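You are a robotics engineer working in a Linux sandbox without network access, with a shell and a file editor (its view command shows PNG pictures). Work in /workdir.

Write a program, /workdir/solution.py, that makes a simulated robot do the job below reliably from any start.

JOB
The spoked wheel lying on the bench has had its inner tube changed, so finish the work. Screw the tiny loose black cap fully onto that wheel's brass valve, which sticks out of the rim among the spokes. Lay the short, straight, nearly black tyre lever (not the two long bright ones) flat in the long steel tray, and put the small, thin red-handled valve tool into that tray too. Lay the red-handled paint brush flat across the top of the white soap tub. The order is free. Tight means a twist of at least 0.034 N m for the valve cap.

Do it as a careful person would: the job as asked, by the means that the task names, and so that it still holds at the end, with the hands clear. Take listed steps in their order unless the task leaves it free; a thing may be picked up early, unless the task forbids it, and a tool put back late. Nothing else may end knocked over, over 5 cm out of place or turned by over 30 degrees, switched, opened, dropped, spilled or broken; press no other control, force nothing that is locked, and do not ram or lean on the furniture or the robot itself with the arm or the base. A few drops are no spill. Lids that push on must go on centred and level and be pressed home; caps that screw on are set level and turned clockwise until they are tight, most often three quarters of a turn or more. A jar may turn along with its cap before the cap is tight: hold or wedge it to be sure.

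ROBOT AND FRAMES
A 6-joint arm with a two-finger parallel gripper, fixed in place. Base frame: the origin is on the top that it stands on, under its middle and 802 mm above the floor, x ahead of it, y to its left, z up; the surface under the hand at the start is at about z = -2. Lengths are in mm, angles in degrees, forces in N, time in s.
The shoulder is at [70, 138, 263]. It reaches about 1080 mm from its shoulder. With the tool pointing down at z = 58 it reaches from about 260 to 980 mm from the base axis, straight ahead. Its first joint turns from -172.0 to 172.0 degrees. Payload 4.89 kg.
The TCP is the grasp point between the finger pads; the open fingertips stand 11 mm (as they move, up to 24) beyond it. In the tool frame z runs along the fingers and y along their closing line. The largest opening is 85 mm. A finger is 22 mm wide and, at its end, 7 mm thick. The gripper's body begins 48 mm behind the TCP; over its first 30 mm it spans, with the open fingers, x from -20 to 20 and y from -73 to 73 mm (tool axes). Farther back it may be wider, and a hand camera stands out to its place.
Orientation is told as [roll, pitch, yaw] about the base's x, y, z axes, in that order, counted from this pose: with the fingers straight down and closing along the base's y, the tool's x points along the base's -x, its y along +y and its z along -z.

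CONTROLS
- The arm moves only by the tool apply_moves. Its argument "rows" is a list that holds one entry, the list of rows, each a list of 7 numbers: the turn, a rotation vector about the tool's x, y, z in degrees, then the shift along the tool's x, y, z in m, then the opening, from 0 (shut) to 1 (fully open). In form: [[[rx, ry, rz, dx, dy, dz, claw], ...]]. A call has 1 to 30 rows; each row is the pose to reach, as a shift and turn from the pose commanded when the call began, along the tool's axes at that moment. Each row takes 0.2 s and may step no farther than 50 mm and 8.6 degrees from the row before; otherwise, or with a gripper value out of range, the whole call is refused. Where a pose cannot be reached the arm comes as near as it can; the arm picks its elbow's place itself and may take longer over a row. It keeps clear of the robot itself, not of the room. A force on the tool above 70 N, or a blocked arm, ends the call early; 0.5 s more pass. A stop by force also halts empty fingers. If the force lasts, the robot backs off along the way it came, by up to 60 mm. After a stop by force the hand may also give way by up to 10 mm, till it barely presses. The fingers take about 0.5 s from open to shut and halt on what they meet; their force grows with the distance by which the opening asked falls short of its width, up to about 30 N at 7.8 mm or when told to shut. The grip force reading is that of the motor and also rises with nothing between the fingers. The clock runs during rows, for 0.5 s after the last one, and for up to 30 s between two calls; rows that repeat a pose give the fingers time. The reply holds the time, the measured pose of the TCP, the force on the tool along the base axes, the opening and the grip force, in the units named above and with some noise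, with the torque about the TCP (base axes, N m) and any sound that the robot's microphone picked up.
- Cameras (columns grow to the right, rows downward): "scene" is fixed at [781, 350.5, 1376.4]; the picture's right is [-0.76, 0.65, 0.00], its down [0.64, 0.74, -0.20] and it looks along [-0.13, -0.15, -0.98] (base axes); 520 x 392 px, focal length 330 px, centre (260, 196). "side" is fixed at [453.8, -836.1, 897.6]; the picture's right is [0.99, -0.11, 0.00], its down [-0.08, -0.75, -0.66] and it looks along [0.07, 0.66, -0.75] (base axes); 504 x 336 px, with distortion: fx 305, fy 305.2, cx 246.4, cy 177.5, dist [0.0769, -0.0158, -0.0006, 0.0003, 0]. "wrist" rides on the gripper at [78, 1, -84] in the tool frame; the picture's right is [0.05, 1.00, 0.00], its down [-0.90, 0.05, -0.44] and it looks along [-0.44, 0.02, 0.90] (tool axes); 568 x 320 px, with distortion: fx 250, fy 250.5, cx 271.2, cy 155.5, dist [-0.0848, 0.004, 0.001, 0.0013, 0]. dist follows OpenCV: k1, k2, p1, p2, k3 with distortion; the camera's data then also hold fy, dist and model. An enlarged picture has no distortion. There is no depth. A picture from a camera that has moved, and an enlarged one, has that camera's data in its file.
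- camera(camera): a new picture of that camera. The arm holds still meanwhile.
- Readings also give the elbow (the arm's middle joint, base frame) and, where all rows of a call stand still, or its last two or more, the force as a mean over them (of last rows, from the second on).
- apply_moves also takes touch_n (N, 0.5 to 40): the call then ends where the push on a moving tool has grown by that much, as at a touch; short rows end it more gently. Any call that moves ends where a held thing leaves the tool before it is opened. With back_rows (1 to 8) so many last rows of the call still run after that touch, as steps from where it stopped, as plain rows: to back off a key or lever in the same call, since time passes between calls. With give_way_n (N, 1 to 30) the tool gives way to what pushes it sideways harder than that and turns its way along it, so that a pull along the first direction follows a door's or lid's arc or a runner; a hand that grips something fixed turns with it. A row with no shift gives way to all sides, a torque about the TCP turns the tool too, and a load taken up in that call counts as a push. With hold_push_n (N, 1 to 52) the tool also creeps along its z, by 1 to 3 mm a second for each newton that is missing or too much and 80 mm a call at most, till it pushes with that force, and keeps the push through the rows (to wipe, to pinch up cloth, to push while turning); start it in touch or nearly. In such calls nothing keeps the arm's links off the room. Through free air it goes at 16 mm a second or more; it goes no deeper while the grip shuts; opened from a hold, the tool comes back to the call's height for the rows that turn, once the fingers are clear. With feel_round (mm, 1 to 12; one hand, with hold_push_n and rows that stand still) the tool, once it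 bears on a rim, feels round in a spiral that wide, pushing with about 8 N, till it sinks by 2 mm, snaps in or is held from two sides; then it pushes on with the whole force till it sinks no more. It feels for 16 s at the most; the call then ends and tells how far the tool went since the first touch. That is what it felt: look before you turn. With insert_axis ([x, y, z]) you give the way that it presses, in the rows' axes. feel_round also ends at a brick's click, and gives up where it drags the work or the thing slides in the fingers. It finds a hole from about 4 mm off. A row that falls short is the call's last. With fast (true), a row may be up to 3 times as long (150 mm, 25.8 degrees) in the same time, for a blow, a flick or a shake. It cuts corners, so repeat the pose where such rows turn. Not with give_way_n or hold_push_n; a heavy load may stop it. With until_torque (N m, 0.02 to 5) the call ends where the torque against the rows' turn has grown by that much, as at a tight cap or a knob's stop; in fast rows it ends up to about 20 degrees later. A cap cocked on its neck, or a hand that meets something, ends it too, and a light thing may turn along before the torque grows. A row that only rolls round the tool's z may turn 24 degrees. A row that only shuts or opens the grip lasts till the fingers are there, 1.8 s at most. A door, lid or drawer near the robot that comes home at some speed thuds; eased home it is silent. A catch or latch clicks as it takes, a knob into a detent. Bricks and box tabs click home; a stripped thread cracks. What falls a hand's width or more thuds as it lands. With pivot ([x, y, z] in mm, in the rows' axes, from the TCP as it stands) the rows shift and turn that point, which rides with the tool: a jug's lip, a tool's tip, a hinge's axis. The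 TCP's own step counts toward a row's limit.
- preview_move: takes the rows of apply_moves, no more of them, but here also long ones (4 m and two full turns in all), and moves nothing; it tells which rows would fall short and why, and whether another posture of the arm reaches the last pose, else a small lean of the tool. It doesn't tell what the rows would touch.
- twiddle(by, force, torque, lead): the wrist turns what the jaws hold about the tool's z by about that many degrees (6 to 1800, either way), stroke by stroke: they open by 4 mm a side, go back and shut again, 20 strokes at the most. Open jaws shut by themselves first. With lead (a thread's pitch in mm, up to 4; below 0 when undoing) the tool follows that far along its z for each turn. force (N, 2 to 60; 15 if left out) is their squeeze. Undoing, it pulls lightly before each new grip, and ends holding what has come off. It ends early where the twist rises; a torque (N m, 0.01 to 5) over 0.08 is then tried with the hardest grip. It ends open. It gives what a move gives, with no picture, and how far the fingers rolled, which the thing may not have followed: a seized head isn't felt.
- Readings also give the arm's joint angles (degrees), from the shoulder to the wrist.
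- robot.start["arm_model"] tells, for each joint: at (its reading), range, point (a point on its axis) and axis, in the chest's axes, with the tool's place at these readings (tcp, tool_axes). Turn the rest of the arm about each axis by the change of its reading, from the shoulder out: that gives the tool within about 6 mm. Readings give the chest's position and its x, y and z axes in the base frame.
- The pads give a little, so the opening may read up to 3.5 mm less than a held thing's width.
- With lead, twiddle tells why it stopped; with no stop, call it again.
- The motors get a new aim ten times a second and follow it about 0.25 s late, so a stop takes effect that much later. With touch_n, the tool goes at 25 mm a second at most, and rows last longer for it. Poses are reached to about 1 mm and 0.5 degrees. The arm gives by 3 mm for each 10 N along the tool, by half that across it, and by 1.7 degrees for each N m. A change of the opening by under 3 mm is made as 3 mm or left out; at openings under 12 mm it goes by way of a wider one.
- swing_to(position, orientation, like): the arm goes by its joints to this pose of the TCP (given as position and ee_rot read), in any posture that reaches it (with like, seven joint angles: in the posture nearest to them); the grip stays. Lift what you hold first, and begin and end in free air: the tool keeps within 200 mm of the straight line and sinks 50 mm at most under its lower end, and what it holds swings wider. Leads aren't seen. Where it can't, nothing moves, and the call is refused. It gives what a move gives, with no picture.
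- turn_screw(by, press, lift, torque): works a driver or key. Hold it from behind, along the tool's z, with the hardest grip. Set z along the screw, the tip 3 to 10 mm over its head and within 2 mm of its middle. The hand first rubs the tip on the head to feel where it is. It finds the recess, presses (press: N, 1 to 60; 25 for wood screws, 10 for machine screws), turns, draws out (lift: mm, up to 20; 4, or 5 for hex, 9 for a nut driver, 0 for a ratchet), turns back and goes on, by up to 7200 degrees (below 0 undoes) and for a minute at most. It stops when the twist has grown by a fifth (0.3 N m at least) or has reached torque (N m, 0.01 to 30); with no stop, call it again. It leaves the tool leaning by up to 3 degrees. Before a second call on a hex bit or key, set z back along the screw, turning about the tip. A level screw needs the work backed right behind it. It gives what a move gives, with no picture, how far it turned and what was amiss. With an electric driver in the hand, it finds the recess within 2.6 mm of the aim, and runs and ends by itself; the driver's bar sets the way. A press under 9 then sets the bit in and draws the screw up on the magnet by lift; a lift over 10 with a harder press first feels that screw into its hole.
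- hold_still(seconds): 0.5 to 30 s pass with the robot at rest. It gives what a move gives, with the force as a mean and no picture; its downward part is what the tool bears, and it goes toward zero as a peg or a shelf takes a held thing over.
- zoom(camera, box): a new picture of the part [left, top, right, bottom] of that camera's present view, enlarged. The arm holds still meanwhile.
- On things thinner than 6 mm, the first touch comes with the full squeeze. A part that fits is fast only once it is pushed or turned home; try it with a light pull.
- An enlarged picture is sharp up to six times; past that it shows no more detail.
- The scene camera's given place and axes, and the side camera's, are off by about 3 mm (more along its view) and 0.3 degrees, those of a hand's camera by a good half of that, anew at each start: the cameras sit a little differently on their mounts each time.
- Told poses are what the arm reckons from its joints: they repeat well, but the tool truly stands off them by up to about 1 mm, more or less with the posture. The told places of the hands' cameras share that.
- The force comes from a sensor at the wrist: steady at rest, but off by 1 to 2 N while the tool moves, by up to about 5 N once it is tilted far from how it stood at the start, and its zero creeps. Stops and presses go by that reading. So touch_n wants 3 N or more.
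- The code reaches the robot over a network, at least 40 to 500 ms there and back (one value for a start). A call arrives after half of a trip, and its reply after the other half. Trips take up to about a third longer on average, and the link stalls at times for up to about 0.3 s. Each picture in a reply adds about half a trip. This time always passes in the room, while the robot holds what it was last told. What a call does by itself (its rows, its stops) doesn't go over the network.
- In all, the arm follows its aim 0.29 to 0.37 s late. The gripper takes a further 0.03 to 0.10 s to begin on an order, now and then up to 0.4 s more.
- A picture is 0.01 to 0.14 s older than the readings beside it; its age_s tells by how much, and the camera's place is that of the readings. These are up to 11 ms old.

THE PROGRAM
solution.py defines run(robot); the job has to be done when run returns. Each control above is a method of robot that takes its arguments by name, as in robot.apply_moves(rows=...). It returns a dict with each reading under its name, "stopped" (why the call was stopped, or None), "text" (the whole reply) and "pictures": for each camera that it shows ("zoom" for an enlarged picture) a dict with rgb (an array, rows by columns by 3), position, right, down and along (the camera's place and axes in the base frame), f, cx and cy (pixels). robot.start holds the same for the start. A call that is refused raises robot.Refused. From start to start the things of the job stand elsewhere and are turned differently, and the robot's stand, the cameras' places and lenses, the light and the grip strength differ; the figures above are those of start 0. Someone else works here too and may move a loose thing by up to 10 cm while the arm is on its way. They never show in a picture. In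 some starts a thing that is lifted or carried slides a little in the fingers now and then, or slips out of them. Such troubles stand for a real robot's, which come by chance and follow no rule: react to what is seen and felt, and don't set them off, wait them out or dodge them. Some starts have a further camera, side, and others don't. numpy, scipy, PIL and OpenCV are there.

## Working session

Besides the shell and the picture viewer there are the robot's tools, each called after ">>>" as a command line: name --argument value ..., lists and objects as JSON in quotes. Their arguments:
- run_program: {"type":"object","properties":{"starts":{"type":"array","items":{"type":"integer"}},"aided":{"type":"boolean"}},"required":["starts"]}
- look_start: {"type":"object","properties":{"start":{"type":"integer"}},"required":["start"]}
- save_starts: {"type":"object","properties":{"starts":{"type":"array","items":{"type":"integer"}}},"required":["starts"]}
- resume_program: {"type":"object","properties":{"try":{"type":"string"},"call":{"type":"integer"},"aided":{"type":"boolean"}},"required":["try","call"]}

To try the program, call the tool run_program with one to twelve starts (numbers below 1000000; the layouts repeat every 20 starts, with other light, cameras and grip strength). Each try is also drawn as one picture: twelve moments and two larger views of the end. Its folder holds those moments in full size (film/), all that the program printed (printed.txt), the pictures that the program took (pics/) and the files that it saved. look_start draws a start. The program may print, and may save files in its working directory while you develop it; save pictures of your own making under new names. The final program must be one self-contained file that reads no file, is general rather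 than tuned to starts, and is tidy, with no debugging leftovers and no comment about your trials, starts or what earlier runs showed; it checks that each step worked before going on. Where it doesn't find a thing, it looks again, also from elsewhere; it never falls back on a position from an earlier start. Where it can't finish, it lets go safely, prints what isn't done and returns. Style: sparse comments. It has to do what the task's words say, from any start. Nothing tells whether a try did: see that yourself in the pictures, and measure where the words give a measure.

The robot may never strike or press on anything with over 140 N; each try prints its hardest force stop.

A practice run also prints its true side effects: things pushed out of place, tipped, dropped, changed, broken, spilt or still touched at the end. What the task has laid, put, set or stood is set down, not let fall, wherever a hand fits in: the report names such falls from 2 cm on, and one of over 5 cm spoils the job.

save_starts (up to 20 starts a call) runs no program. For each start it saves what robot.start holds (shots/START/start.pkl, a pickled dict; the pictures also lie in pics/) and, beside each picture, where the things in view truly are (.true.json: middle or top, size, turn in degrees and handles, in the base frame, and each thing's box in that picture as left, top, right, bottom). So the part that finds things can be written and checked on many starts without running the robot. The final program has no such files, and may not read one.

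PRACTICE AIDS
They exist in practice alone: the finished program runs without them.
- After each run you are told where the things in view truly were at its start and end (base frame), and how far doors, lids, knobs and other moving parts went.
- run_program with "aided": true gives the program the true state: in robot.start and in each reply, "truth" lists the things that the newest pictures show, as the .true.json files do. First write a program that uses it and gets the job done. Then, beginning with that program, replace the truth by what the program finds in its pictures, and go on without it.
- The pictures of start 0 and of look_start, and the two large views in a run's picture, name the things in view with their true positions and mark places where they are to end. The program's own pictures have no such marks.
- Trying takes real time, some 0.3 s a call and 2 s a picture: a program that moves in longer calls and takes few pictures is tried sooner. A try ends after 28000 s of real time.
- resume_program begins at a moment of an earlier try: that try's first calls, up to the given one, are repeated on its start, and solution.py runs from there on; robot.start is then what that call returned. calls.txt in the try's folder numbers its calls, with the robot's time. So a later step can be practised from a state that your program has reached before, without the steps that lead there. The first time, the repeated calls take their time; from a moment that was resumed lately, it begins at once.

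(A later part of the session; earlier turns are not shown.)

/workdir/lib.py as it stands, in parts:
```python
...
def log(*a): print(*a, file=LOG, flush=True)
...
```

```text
truly, at the start (base frame, mm): worn tyre lever middle [607.0, -53.0, 106.0], turned 43.0 degrees; steel tray top [1000.0, 49.0, -5.0], turned -137.0 degrees; rear wheel middle [460.0, -188.0, 66.0], turned 43.0 degrees; red valve tool middle [705.0, -73.0, -3.0], turned 61.0 degrees; long steel tray middle [1000.0, 49.0, 16.0], turned -137.0 degrees; soap brush middle [752.0, 194.0, 0.0], turned 64.0 degrees; tyre soap tub middle [242.0, 341.0, 9.0], turned 171.0 degrees; impact socket middle [392.0, 473.0, 194.0], turned to -0.0 degrees (shut 0.0, open 360.0); cordless impact wrench middle [374.0, 375.0, 135.0], turned 79.0 degrees; battery pack middle [372.0, 365.0, 18.0], turned 79.0 degrees; battery pack middle [618.0, 527.0, 64.0], turned 43.0 degrees; third length of the rear tyre bead middle [424.0, 42.0, 90.0], turned to -0.0 degrees (shut 0.0, open 85.0); battery charger middle [635.0, 509.0, 14.0], turned 43.0 degrees; second length of the rear tyre bead middle [515.0, 38.0, 90.0], turned to -0.0 degrees (shut 0.0, open 85.0); battery charger plug middle [590.0, 662.0, 101.0], turned 43.0 degrees; fourth length of the rear tyre bead middle [339.0, 11.0, 90.0], turned to -0.0 degrees (shut 0.0, open 85.0)
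truly, at the end (base frame, mm): worn tyre lever middle [607.0, -53.0, 106.0], turned 43.0 degrees; steel tray top [1000.0, 49.0, -5.0], turned -137.0 degrees; rear wheel middle [460.0, -188.0, 66.0], turned 43.0 degrees; red valve tool middle [705.0, -73.0, -3.0], turned 61.0 degrees; long steel tray middle [1000.0, 49.0, 16.0], turned -137.0 degrees; soap brush middle [752.0, 194.0, 0.0], turned 64.0 degrees; tyre soap tub middle [242.0, 341.0, 9.0], turned 171.0 degrees; impact socket middle [392.0, 473.0, 194.0], turned to -0.0 degrees (shut 0.0, open 360.0); impact wrench trigger middle [378.0, 398.0, 147.0], slid to -0.0 (shut 0.0, open 7.0); impact wrench direction switch middle [376.0, 368.0, 159.0], slid to 0.0 (shut 0.0, open 8.0); cordless impact wrench middle [374.0, 375.0, 135.0], turned 79.0 degrees; battery pack middle [372.0, 365.0, 18.0], turned 79.0 degrees; battery pack middle [618.0, 527.0, 64.0], turned 43.0 degrees; battery charger plug middle [590.0, 662.0, 101.0], turned 43.0 degrees; battery charger middle [635.0, 509.0, 14.0], turned 43.0 degrees; battery charger cord middle [601.0, 632.0, 16.0]
truly, parts that move: impact socket turns from 0 (shut) to 360 (open) degrees: -0 at the start, -0 to -0 on the way, -0 at the end; third length of the rear tyre bead turns from 0 (shut) to 85 (open) degrees: -0 at the start, -0 to -0 on the way, -0 at the end; second length of the rear tyre bead turns from 0 (shut) to 85 (open) degrees: -0 at the start, -0 to -0 on the way, -0 at the end; fourth length of the rear tyre bead turns from 0 (shut) to 85 (open) degrees: -0 at the start, -0 to -0 on the way, -0 at the end; first length of the rear tyre bead turns from 0 (shut) to 85 (open) degrees: -0 at the start, -0 to -0 on the way, -0 at the end; sixteenth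 length of the rear tyre bead turns from 0 (shut) to 85 (open) degrees: -0 at the start, -0 to -0 on the way, -0 at the end; fifth length of the rear tyre bead turns from 0 (shut) to 85 (open) degrees: -0 at the start, -0 to -0 on the way, -0 at the end; fifteenth length of the rear tyre bead turns from 0 (shut) to 85 (open) degrees: -0 at the start, -0 to -0 on the way, -0 at the end

start 37: the program ran to its end; ended at 81 s after 56 calls; force stops 0; side effects: none; picture: runs/007_start37/film.png
truly, at the start (base frame, mm): worn tyre lever middle [576.0, -11.0, 104.0], turned 48.0 degrees; steel tray top [922.0, 126.0, -5.0], turned -130.0 degrees; rear wheel middle [441.0, -160.0, 64.0], turned 48.0 degrees; red valve tool middle [966.0, 8.0, -3.0], turned -143.0 degrees; long steel tray middle [922.0, 126.0, 16.0], turned -130.0 degrees; soap brush middle [765.0, 304.0, -1.0], turned 29.0 degrees; tyre soap tub middle [473.0, 335.0, 8.0], turned 115.0 degrees; impact socket middle [410.0, 519.0, 193.0], turned to -0.0 degrees (shut 0.0, open 360.0); cordless impact wrench middle [369.0, 427.0, 135.0], turned 66.0 degrees; battery pack middle [365.0, 418.0, 18.0], turned 66.0 degrees; battery pack middle [533.0, 566.0, 63.0], turned 48.0 degrees; battery charger plug middle [493.0, 698.0, 101.0], turned 48.0 degrees; battery charger middle [552.0, 550.0, 13.0], turned 48.0 degrees; third length of the rear tyre bead middle [385.0, 66.0, 87.0], turned to -0.0 degrees (shut 0.0, open 85.0); second length of the rear tyre bead middle [475.0, 70.0, 87.0], turned to -0.0 degrees (shut 0.0, open 85.0)
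truly, at the end (base frame, mm): worn tyre lever middle [576.0, -11.0, 104.0], turned 48.0 degrees; steel tray top [922.0, 126.0, -5.0], turned -130.0 degrees; rear wheel middle [441.0, -160.0, 64.0], turned 48.0 degrees; red valve tool middle [966.0, 8.0, -3.0], turned -143.0 degrees; long steel tray middle [922.0, 126.0, 16.0], turned -130.0 degrees; soap brush middle [765.0, 304.0, -1.0], turned 29.0 degrees; tyre soap tub middle [473.0, 335.0, 8.0], turned 115.0 degrees; impact wrench direction switch middle [371.0, 420.0, 158.0], slid to 0.0 (shut 0.0, open 8.0); impact socket middle [410.0, 519.0, 193.0], turned to -0.0 degrees (shut 0.0, open 360.0); cordless impact wrench middle [369.0, 427.0, 135.0], turned 66.0 degrees; battery pack middle [533.0, 566.0, 63.0], turned 48.0 degrees; battery pack middle [365.0, 418.0, 18.0], turned 66.0 degrees; battery charger middle [552.0, 550.0, 13.0], turned 48.0 degrees; second length of the rear tyre bead middle [475.0, 70.0, 87.0], turned to -0.0 degrees (shut 0.0, open 85.0); battery charger plug middle [493.0, 698.0, 101.0], turned 48.0 degrees; new inner tube middle [788.0, 362.0, 10.0]
truly, parts that move: impact socket turns from 0 (shut) to 360 (open) degrees: -0 at the start, -0 to -0 on the way, -0 at the end; third length of the rear tyre bead turns from 0 (shut) to 85 (open) degrees: -0 at the start, -0 to -0 on the way, -0 at the end; second length of the rear tyre bead turns from 0 (shut) to 85 (open) degrees: -0 at the start, -0 to -0 on the way, -0 at the end; first length of the rear tyre bead turns from 0 (shut) to 85 (open) degrees: -0 at the start, -0 to -0 on the way, -0 at the end; sixteenth length of the rear tyre bead turns from 0 (shut) to 85 (open) degrees: -0 at the start, -0 to -0 on the way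, -0 at the end; fourth length of the rear tyre bead turns from 0 (shut) to 85 (open) degrees: -0 at the start, -0 to -0 on the way, -0 at the end; fifteenth length of the rear tyre bead turns from 0 (shut) to 85 (open) degrees: -0 at the start, -0 to -0 on the way, -0 at the end; eighth length of the rear tyre bead turns from 0 (shut) to 85 (open) degrees: -0 at the start, -0 to -0 on the way, -0 at the end

start 38: the program ran to its end; ended at 74 s after 56 calls; force stops 0; side effects: none; picture: runs/007_start38/film.png
truly, at the start (base frame, mm): worn tyre lever middle [599.0, 14.0, 108.0], turned 49.0 degrees; steel tray top [1064.0, 325.0, -1.0], turned 51.0 degrees; rear wheel middle [467.0, -138.0, 68.0], turned 49.0 degrees; red valve tool middle [890.0, -90.0, 1.0], turned -41.0 degrees; long steel tray middle [1064.0, 325.0, 20.0], turned 51.0 degrees; soap brush middle [714.0, 302.0, 3.0], turned 48.0 degrees; tyre soap tub middle [314.0, 228.0, 12.0], turned -119.0 degrees; second length of the rear tyre bead middle [496.0, 93.0, 92.0], turned to -0.0 degrees (shut 0.0, open 85.0); sprocket nut middle [465.0, -99.0, 121.0], turned 49.0 degrees; third length of the rear tyre bead middle [406.0, 86.0, 92.0], turned to -0.0 degrees (shut 0.0, open 85.0); first length of the rear tyre bead middle [582.0, 65.0, 92.0], turned to -0.0 degrees (shut 0.0, open 85.0); sprocket nut middle [506.0, -135.0, 121.0], turned 49.0 degrees; rear sprocket middle [467.0, -138.0, 114.0], turned 49.0 degrees; sprocket nut middle [428.0, -141.0, 121.0], turned 49.0 degrees; fourth length of the rear tyre bead middle [324.0, 46.0, 92.0], turned to -0.0 degrees (shut 0.0, open 85.0); sixteenth length of the rear tyre bead middle [651.0, 5.0, 92.0], turned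 to -0.0 degrees (shut 0.0, open 85.0)
truly, at the end (base frame, mm): worn tyre lever middle [599.0, 14.0, 108.0], turned 49.0 degrees; steel tray top [1064.0, 325.0, -1.0], turned 51.0 degrees; rear wheel middle [467.0, -138.0, 68.0], turned 49.0 degrees; red valve tool middle [890.0, -90.0, 1.0], turned -41.0 degrees; long steel tray middle [1064.0, 325.0, 20.0], turned 51.0 degrees; soap brush middle [714.0, 302.0, 3.0], turned 48.0 degrees; tyre soap tub middle [314.0, 228.0, 12.0], turned -119.0 degrees; impact wrench direction switch middle [420.0, 403.0, 162.0], slid to 0.0 (shut 0.0, open 8.0); cordless impact wrench middle [415.0, 408.0, 139.0], turned 95.0 degrees; impact wrench trigger middle [413.0, 432.0, 150.0], slid to -0.0 (shut 0.0, open 7.0); impact socket middle [407.0, 508.0, 197.0], turned to -0.0 degrees (shut 0.0, open 360.0); battery pack middle [416.0, 398.0, 22.0], turned 95.0 degrees; third length of the rear tyre bead middle [406.0, 86.0, 92.0], turned to -0.0 degrees (shut 0.0, open 85.0); second length of the rear tyre bead middle [496.0, 93.0, 92.0], turned to -0.0 degrees (shut 0.0, open 85.0); fourth length of the rear tyre bead middle [324.0, 46.0, 92.0], turned to -0.0 degrees (shut 0.0, open 85.0); battery pack middle [542.0, 591.0, 67.0], turned 49.0 degrees
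truly, parts that move: second length of the rear tyre bead turns from 0 (shut) to 85 (open) degrees: -0 at the start, -0 to -0 on the way, -0 at the end; third length of the rear tyre bead turns from 0 (shut) to 85 (open) degrees: -0 at the start, -0 to -0 on the way, -0 at the end; first length of the rear tyre bead turns from 0 (shut) to 85 (open) degrees: -0 at the start, -0 to -0 on the way, -0 at the end; fourth length of the rear tyre bead turns from 0 (shut) to 85 (open) degrees: -0 at the start, -0 to -0 on the way, -0 at the end; sixteenth length of the rear tyre bead turns from 0 (shut) to 85 (open) degrees: -0 at the start, -0 to -0 on the way, -0 at the end; fifteenth length of the rear tyre bead turns from 0 (shut) to 85 (open) degrees: -0 at the start, -0 to -0 on the way, -0 at the end; eighth length of the rear tyre bead turns from 0 (shut) to 85 (open) degrees: -0 at the start, -0 to -0 on the way, -0 at the end; ninth length of the rear tyre bead turns from 0 (shut) to 85 (open) degrees: -0 at the start, -0 to -0 on the way, -0 at the end
```

```bash
cd /workdir; tail -4 runs/007_start21/log.txt; tail -2 runs/007_start28/log.txt; ls runs/007_start21/film; python3 -c "
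from PIL import Image
i=Image.open('runs/007_start21/film.png'); print(i.size)"
```

```text
go [352. 726. 171.] -> [377.2, 820.4, 127.5] [-3.1, -10.7, 20.4]  [0.6, 0.5, -0.2] [-0.03, 0.08, -0.03] 85.1 0.0
go [281.6 580.8 300. ] -> [243.0, 702.3, 231.4] [-3.0, -10.7, 20.3]  [-0.1, 1.4, -0.5] [-0.18, -0.01, -0.08] 85.1 0.1
go [202.9 456.5 315. ] -> [129.2, 608.2, 222.9] [-5.0, -10.0, 31.6]  [0.9, 0.5, -0.1] [-0.04, 0.15, -0.03] 85.1 0.1
go [124.3 332.2 290. ] -> [23.6, 515.1, 177.7] [-7.4, -8.7, 42.9]  [1.4, 3.3, 4.5] [-0.42, 0.0, 0.04] 85.1 1.6
go [209.8 361.5 315. ] -> [209.6, 361.9, 315.4] [0.0, 0.1, 42.0]  [0.2, -0.3, 0.2] [0.07, 0.03, 0.0] 85.1 0.0
go [162.8 394.9 290. ] -> [163.1, 395.6, 290.4] [0.2, 0.1, 56.1]  [-0.3, 0.0, 0.1] [0.02, -0.05, 0.0] 85.1 0.0
00_0s.png
01_6s.png
02_6s.png
03_12s.png
04_20s.png
05_26s.png
06_38s.png
07_44s.png
08_51s.png
09_56s.png
10_62s.png
11_66s.png
(1280, 1000)
```

View /workdir/runs/007_start21/film.png

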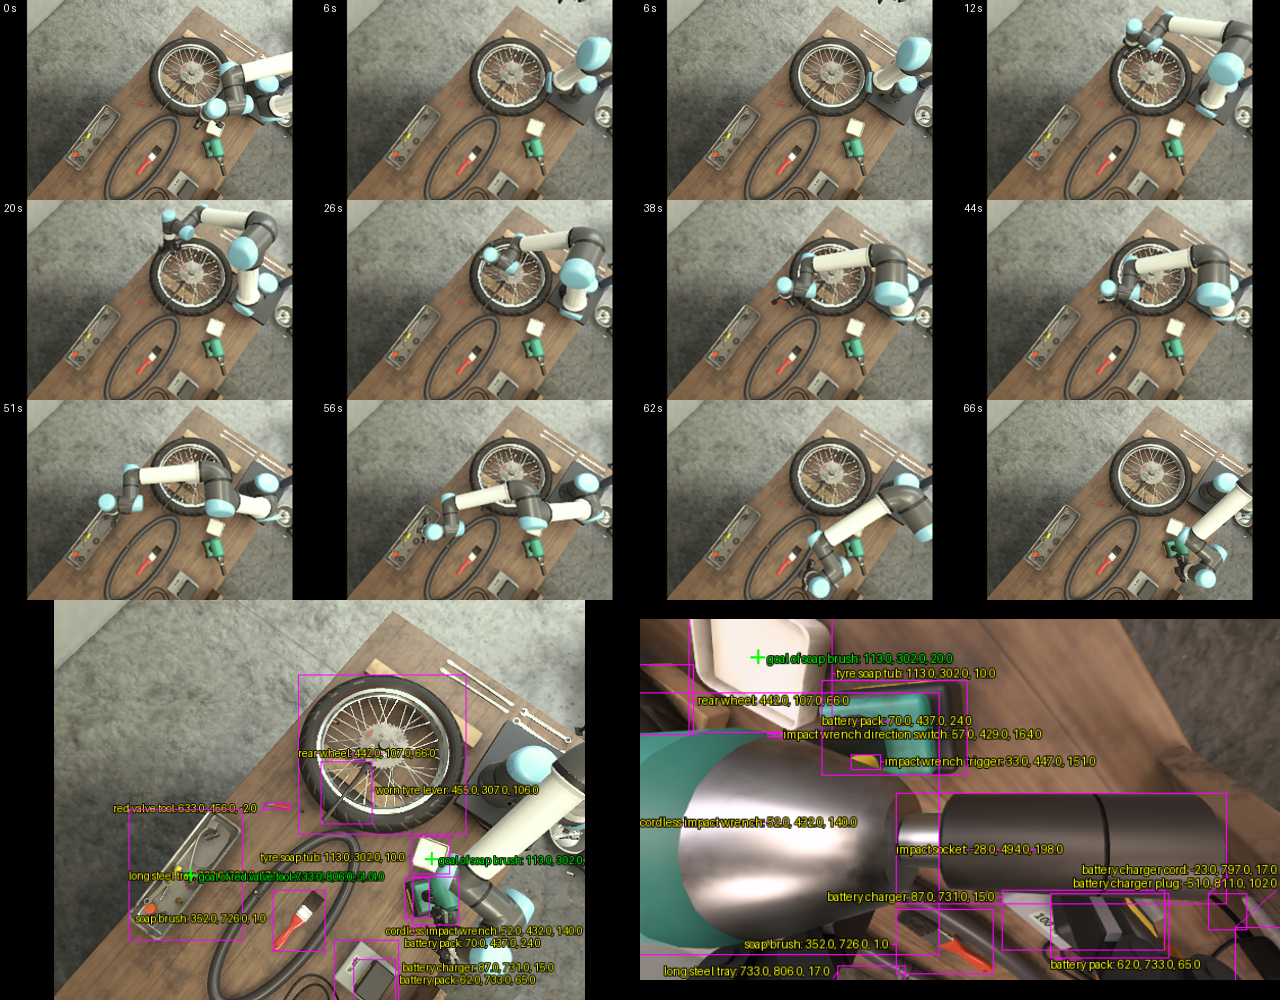

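```bash
cd /workdir; tail -10 runs/007_start21/log.txt | cut -c1-130 | head -6
cat > ds.py <<'E'
import pickle,glob,numpy as np,cv2
def load(d):
    out=[]
    with open(d+'/log.pkl','rb') as f:
        while True:
            try: out.append(pickle.load(f))
            except EOFError: return out
def runs(pat='007_*'): return {d.split('/')[1]:load(d) for d in sorted(glob.glob('runs/'+pat))}
def grid(ims,cols,out='pics/a.png',W=1700):
    h=max(i.shape[0] for i in ims); w=max(i.shape[1] for i in ims)
    G=np.zeros((h*((len(ims)+cols-1)//cols),w*cols,3),np.uint8)
    for k,i in enumerate(ims):
        if i.ndim==2: i=np.dstack([i]*3)
        G[h*(k//cols):h*(k//cols)+i.shape[0],w*(k%cols):w*(k%cols)+i.shape[1]]=np.clip(i,0,255)
    if G.shape[1]>W: G=cv2.resize(G,None,fx=W/G.shape[1],fy=W/G.shape[1],interpolation=cv2.INTER_AREA)
    cv2.imwrite(out,G[...,::-1])
E
python3 - <<'E'
from ds import *
D=runs(); ims=[]
def rel(t,o):
    a=np.radians(o['yaw']); d=np.array(t['centre'])-o['centre']
    return round(d[0]*np.cos(a)+d[1]*np.sin(a)), round(-d[0]*np.sin(a)+d[1]*np.cos(a))
for n,L in D.items():
    T=L[-1][2]; zb=T['long steel tray']['foot_top_z'][0]; w=T['rear wheel']; c=T.get('valve cap'); v=T.get('valve pin')
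    print(n[-2:], 'cap', c and (rel(c,w),c['tilt'],c['size']), 'valve', v and (rel(v,w),v['centre'][2]-zb,v['axis']), [rel(T[k],T['long steel tray']) for k in ('valve spring','brass nut','old sprocket') if k in T])
    for tag in ('cap','valve_mid','tool_zoom'):
        ims+= [l[1]['rgb'] for l in L if l[0]==tag][:1] or [ims[0]*0]
print(sorted({k for L in D.values() for k in L[-1][2] if 'bead' not in k}))
grid(ims,6)
E
```

```text
go [633. 456. 163.] -> [633.1, 455.9, 163.0] [-0.2, -0.1, -118.7]  [-0.7, 0.2, -0.7] [-0.04, -0.08, 0.0] 85.1 0.1
go [646.1 590.5 209.1] -> [645.7, 591.0, 208.9] [-0.2, -0.1, -59.3]  [-0.2, 0.1, -0.1] [-0.02, -0.04, -0.02] 85.1 0.0
go [659.3 724.9 215.3] -> [658.9, 724.7, 214.9] [-0.1, -14.8, -0.1]  [-0.4, 1.1, 1.0] [-0.12, -0.01, -0.06] 85.1 0.1
go [659.3 724.9 200.3] -> [657.8, 724.4, 210.4] [-0.6, -11.0, 7.3]  [-0.3, 0.0, -0.6] [0.02, -0.05, -0.02] 85.1 0.1
go [659.3 724.9 145.3] -> [668.3, 724.2, 156.9] [-5.6, -24.8, 34.0]  [-0.2, 1.6, 0.1] [-0.18, -0.01, -0.12] 85.1 0.0
go [505.6 725.5 178.1] -> [518.7, 772.1, 162.1] [-4.2, -10.4, 26.4]  [0.7, 0.2, -0.3] [-0.01, 0.09, -0.02] 85.1 0.1
21 cap ((321, -86), 0, [13.0, 12.0, 15.0]) valve ((16, -171), 111.0, [0.0, 0.0, -1.0]) [(-140, -14), (90, 28), (20, 25)]
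22 cap ((311, -89), 0, [13.0, 12.0, 15.0]) valve ((16, -171), 109.0, [0.0, 0.0, -1.0]) [(-140, -14), (90, 27), (19, 25)]
23 cap ((308, -77), 0, [13.0, 12.0, 15.0]) valve ((16, -172), 109.0, [0.0, 0.0, -1.0]) [(-140, -14), (90, 28), (20, 24)]
24 cap ((342, -68), 0, [13.0, 12.0, 15.0]) valve ((15, -172), 110.0, [0.0, 0.0, -1.0]) [(-140, -16), (90, 29), (20, 25)]
26 cap ((323, -74), 0, [13.0, 12.0, 15.0]) valve ((15, -172), 110.0, [0.0, 0.0, -1.0]) [(-140, -16), (90, 28), (19, 25)]
27 cap ((351, -66), 0, [13.0, 12.0, 15.0]) valve ((15, -171), 111.0, [0.0, 0.0, -1.0]) [(-139, -14), (91, 28), (20, 25)]
28 cap ((315, -92), 0, [13.0, 12.0, 15.0]) valve ((14, -172), 111.0, [0.0, 0.0, -1.0]) [(-139, -15), (91, 29), (21, 25)]
31 cap ((335, -79), 0, [13.0, 12.0, 15.0]) valve ((14, -171), 111.0, [0.0, 0.0, -1.0]) [(-140, -16), (90, 28), (20, 25)]
33 cap ((319, -99), 0, [13.0, 12.0, 15.0]) valve ((14, -171), 111.0, [0.0, 0.0, -1.0]) [(90, 28), (21, 25)]
35 cap ((328, -63), 0, [13.0, 12.0, 15.0]) valve ((14, -171), 112.0, [0.0, 0.0, -1.0]) [(-140, -13), (90, 28), (20, 25)]
37 cap ((320, -75), 0, [13.0, 12.0, 15.0]) valve ((14, -171), 109.0, [0.0, 0.0, -1.0]) [(-140, -15), (90, 28), (20, 25)]
38 cap ((313, -86), 0, [13.0, 12.0, 15.0]) valve ((16, -171), 110.0, [0.0, 0.0, -1.0]) [(-140, -14), (90, 27), (20, 25)]
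['air chuck', 'battery charger', 'battery charger cord', 'battery charger plug', 'battery pack', 'bent brake lever', 'brass nut', 'connecting rod', 'cordless impact wrench', 'fourteen millimetre spanner', 'grey cover plate', 'impact socket', 'impact wrench direction switch', 'impact wrench trigger', 'inflator hose', 'inflator switch', 'long steel tray', 'long tyre lever', 'new inner tube', 'new inner tube valve', 'new inner tube valve pin', 'old bottle cap', 'old sprocket', 'rear sprocket', 'rear wheel', 'red valve tool', 'seventeen millimetre spanner', 'small yellow screwdriver', 'soap brush', 'sprocket nut', 'steel tray', 'tyre inflator', 'tyre soap tub', 'valve cap', 'valve pin', 'valve spring', 'wheel bearing', 'wooden bearer', 'worn tyre lever']
```

View /workdir/pics/a.png

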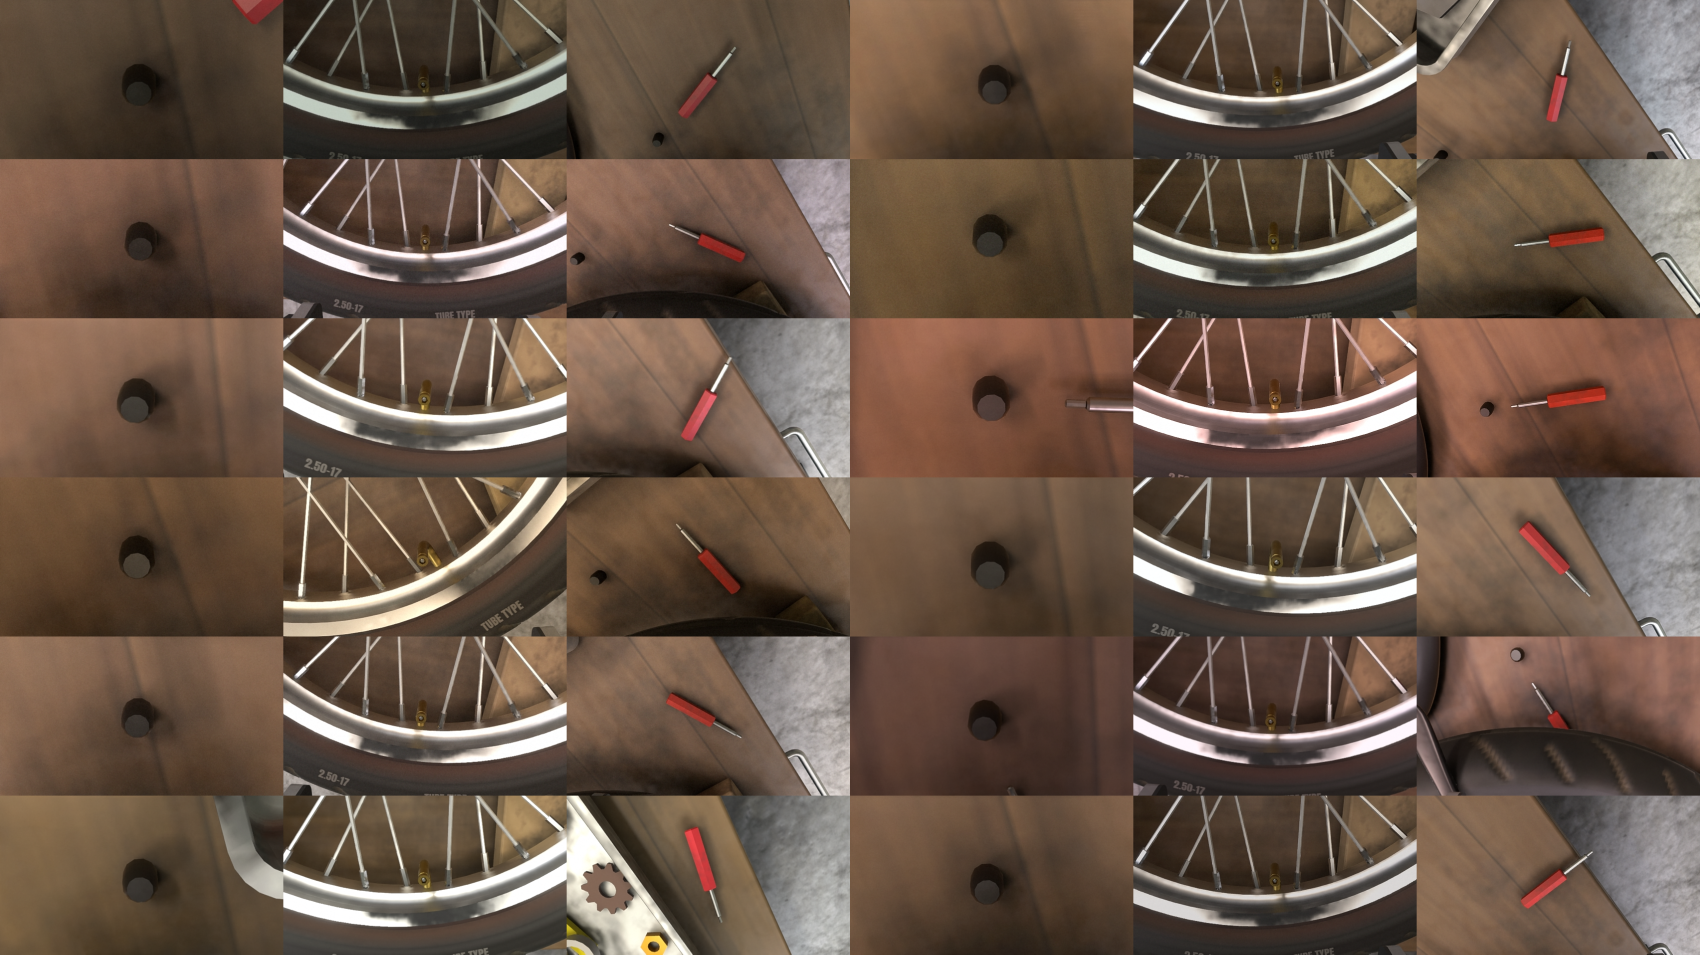

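```bash
cd /workdir; mkdir -p src; cat > src/a_head.py <<'E'
"""Finish a tube change: cap onto the valve, lever and valve tool into the tray, brush onto the tub.

Lengths are in mm and angles in degrees. The pose of a thing is [x, y, z of its underside, yaw, slope].
"""
import itertools
from dataclasses import dataclass

import cv2
import numpy as np
from scipy import ndimage
from scipy.optimize import least_squares
from scipy.spatial.transform import Rotation

UP = np.array([0.0, 0.0, 1.0])
FINGERS_DOWN = np.diag([-1.0, 1.0, -1.0])


class Trouble(Exception):
    """A step did not work out; it may be tried again."""


# ---------------------------------------------------------------- geometry

def norm(v):
    return np.linalg.norm(v, axis=-1)


def unit(v):
    return v / np.maximum(norm(v), 1e-9)[..., None]


def wrap(angle, period=360):
    return (angle + period / 2) % period - period / 2


def heading(angle):
    a = np.radians(angle)
    return np.stack([np.cos(a), np.sin(a), 0 * a], -1)


def bearing(v):
    return np.degrees(np.arctan2(v[..., 1], v[..., 0]))


def turn(vector):
    return Rotation.from_rotvec(vector, degrees=True).as_matrix()


def turn_of(matrix):
    return Rotation.from_matrix(matrix).as_rotvec(degrees=True)


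def axes_of(pose):
    """Columns: along the thing, to its left, and up from it."""
    pose = np.asarray(pose, float)
    ahead, slope = heading(pose[..., 3]), np.radians(pose[..., 4])[..., None]
    return np.stack([ahead * np.cos(slope) + UP * np.sin(slope), heading(pose[..., 3] + 90),
                     UP * np.cos(slope) - ahead * np.sin(slope)], -1)


def to_base(pose, points):
    return pose[:3] + np.asarray(points, float) @ axes_of(pose).T


def to_thing(pose, points):
    return (points - pose[:3]) @ axes_of(pose)


def pose_at(point, yaw=0.0, slope=0.0):
    return np.array([*point, yaw, slope], float)


def crossing(origins, directions):
    """The point nearest to all the rays, and the widest miss."""
    across = [np.eye(3) - np.outer(d, d) for d in unit(np.array(directions))]
    point = np.linalg.lstsq(sum(across), sum(m @ o for m, o in zip(across, origins)), rcond=None)[0]
    return point, max(norm(m @ (point - o)) for m, o in zip(across, origins))


def box_distance(points, low, high):
    out = np.maximum(np.subtract(low, points), np.subtract(points, high))
    return norm(np.maximum(out, 0)) + np.minimum(out.max(-1), 0)


def rod_distance(points, a, b, radius):
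    a, way = np.asarray(a, float), np.subtract(b, a)
    along = np.clip((points - a) @ way / (way @ way), 0, 1)
    return norm(points - a - along[..., None] * way) - radius


E
cat > src/b_view.py <<'E'
# ---------------------------------------------------------------- pictures

class View:
    """A picture with its camera, and maps of colour cues that bear up under a colour cast."""

    def __init__(self, picture):
        self.rgb = np.asarray(picture["rgb"], np.float32)
        self.size = np.array(self.rgb.shape[1::-1])
        self.eye = np.array(picture["position"], float)
        self.axes = np.array([picture[k] for k in ("right", "down", "along")], float)
        self.focal = np.array([picture["f"], picture.get("fy", picture["f"])], float)
        self.centre = np.array([picture["cx"], picture["cy"]], float)
        self.dist = picture.get("dist")
        self.hidden = np.zeros(self.rgb.shape[:2], np.uint8)
        self.cues = {}

    def pixels(self, points):
        local = (points - self.eye) @ self.axes.T
        depth = np.maximum(local[..., 2], 1.0)
        x, y = np.clip(local[..., 0] / depth, -9, 9), np.clip(local[..., 1] / depth, -9, 9)
        if self.dist is not None:
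            k1, k2, p1, p2, k3 = self.dist
            r2 = np.minimum(x * x + y * y, 2.5)
            gain = 1 + r2 * (k1 + r2 * (k2 + r2 * k3))
            x, y = (x * gain + 2 * p1 * x * y + p2 * (r2 + 2 * x * x),
                    y * gain + 2 * p2 * x * y + p1 * (r2 + 2 * y * y))
        return np.stack([x, y], -1) * self.focal + self.centre

    def grain(self, point):
        """The size of a pixel at that point."""
        return norm(point - self.eye) / self.focal[0]

    def cue(self, name):
        if not self.cues:
            r, g, b = np.moveaxis(np.log(cv2.GaussianBlur(self.rgb, (0, 0), 0.7) + 8), -1, 0)
            light = (r + 2 * g + b) / 4
            brown = (r - b > 0.25) & (r - b < 1.3) & (r > g) & (light > 3.7) & (self.hidden == 0)
            wood_rg, wood_gb = (np.median((r - g)[brown]), np.median((g - b)[brown])) if brown.any() else (0.3, 0.25)
            rg, gb = r - g - wood_rg, g - b - wood_gb
            self.cues = {"light": light / 0.6, "dark": -light / 0.5, "white": np.minimum(r, b + 0.2) / 0.8,
                         "red": np.clip(rg - 0.5 * gb - 0.15, 0, 0.7) / 0.45,
                         "grey": np.clip(-rg - gb, -0.1, 0.45) / 0.25,
                         "yellow": np.clip(gb, -0.2, 1.0) / 0.4,
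                         "green": np.clip(-rg - 0.45, 0, 0.5) / 0.3}
            for cue in self.cues.values():
                cue[self.hidden > 0] = np.nan
        return self.cues[name]

    def read(self, name, points):
        """A cue at points of the room; NaN where they are out of sight."""
        at = self.pixels(np.asarray(points, float)).astype(np.float32)
        flat = at.reshape(-1, at.shape[-2] if at.ndim > 1 else 1, 2)
        return cv2.remap(self.cue(name), flat, None, cv2.INTER_LINEAR, borderValue=np.nan).reshape(at.shape[:-1])

    def hide(self, corners):
        outline = cv2.convexHull(np.round(self.pixels(corners)).astype(np.int32))
        cv2.fillConvexPoly(self.hidden, outline, 1)


def stitch(whole, tiles, times):
    """One sharp picture out of enlarged parts of a fixed camera's view."""
    height, width = whole["rgb"].shape[:2]
    sharp = {k: whole[k] for k in ("position", "right", "down", "along")}
    sharp.update({k: whole[k] * times for k in ("f", "cx", "cy")})
    sharp["rgb"] = cv2.resize(np.asarray(whole["rgb"], np.uint8), (width * times, height * times))
    for tile in tiles:
        scale = sharp["f"] / tile["f"]
        onto = np.array([[scale, 0, sharp["cx"] - scale * tile["cx"]], [0, scale, sharp["cy"] - scale * tile["cy"]]])
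        cv2.warpAffine(np.asarray(tile["rgb"], np.uint8), onto, (width * times, height * times), sharp["rgb"],
                       borderMode=cv2.BORDER_TRANSPARENT)
    return View(sharp)


def level_grid(middle, cells, cell):
    steps = np.arange(-cells, cells + 1) * cell
    x, y = np.meshgrid(steps, steps, indexing="ij")
    return np.asarray(middle, float) + np.stack([x, y, 0 * x], -1)


E
cat > t0.py <<'E'
from ds import *
import os
os.system('cat src/[a-z]_*.py > sol.py')
from sol import *
np.set_printoptions(precision=1, suppress=True, linewidth=200)
def get(L,tag): return [l[1] for l in L if l[0]==tag]
def scene(L): return stitch(get(L,'scene')[0],get(L,'tile'),3)
E
python3 - <<'E'
from t0 import *
D=runs(); ims=[]
for n in ('21','27','35'):
    L=D['007_start'+n]; v=scene(L)
    G=level_grid([650,250,0],170,4)
    ims.append(cv2.remap(v.rgb,v.pixels(G).astype(np.float32),None,1))
    for c in ('red','grey','yellow','green'): ims.append(np.nan_to_num(v.read(c,G))*110+50)
grid(ims,5)
ims=[]
for n in ('21','27','35','38'):
    L=D['007_start'+n]
    for p in get(L,'tray')[:1]+get(L,'tub'):
        v=View(p); ims+=[v.rgb, v.cue('grey')*110+50]
grid(ims,4,'pics/b.png')
E
```

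```text
(no output)
```

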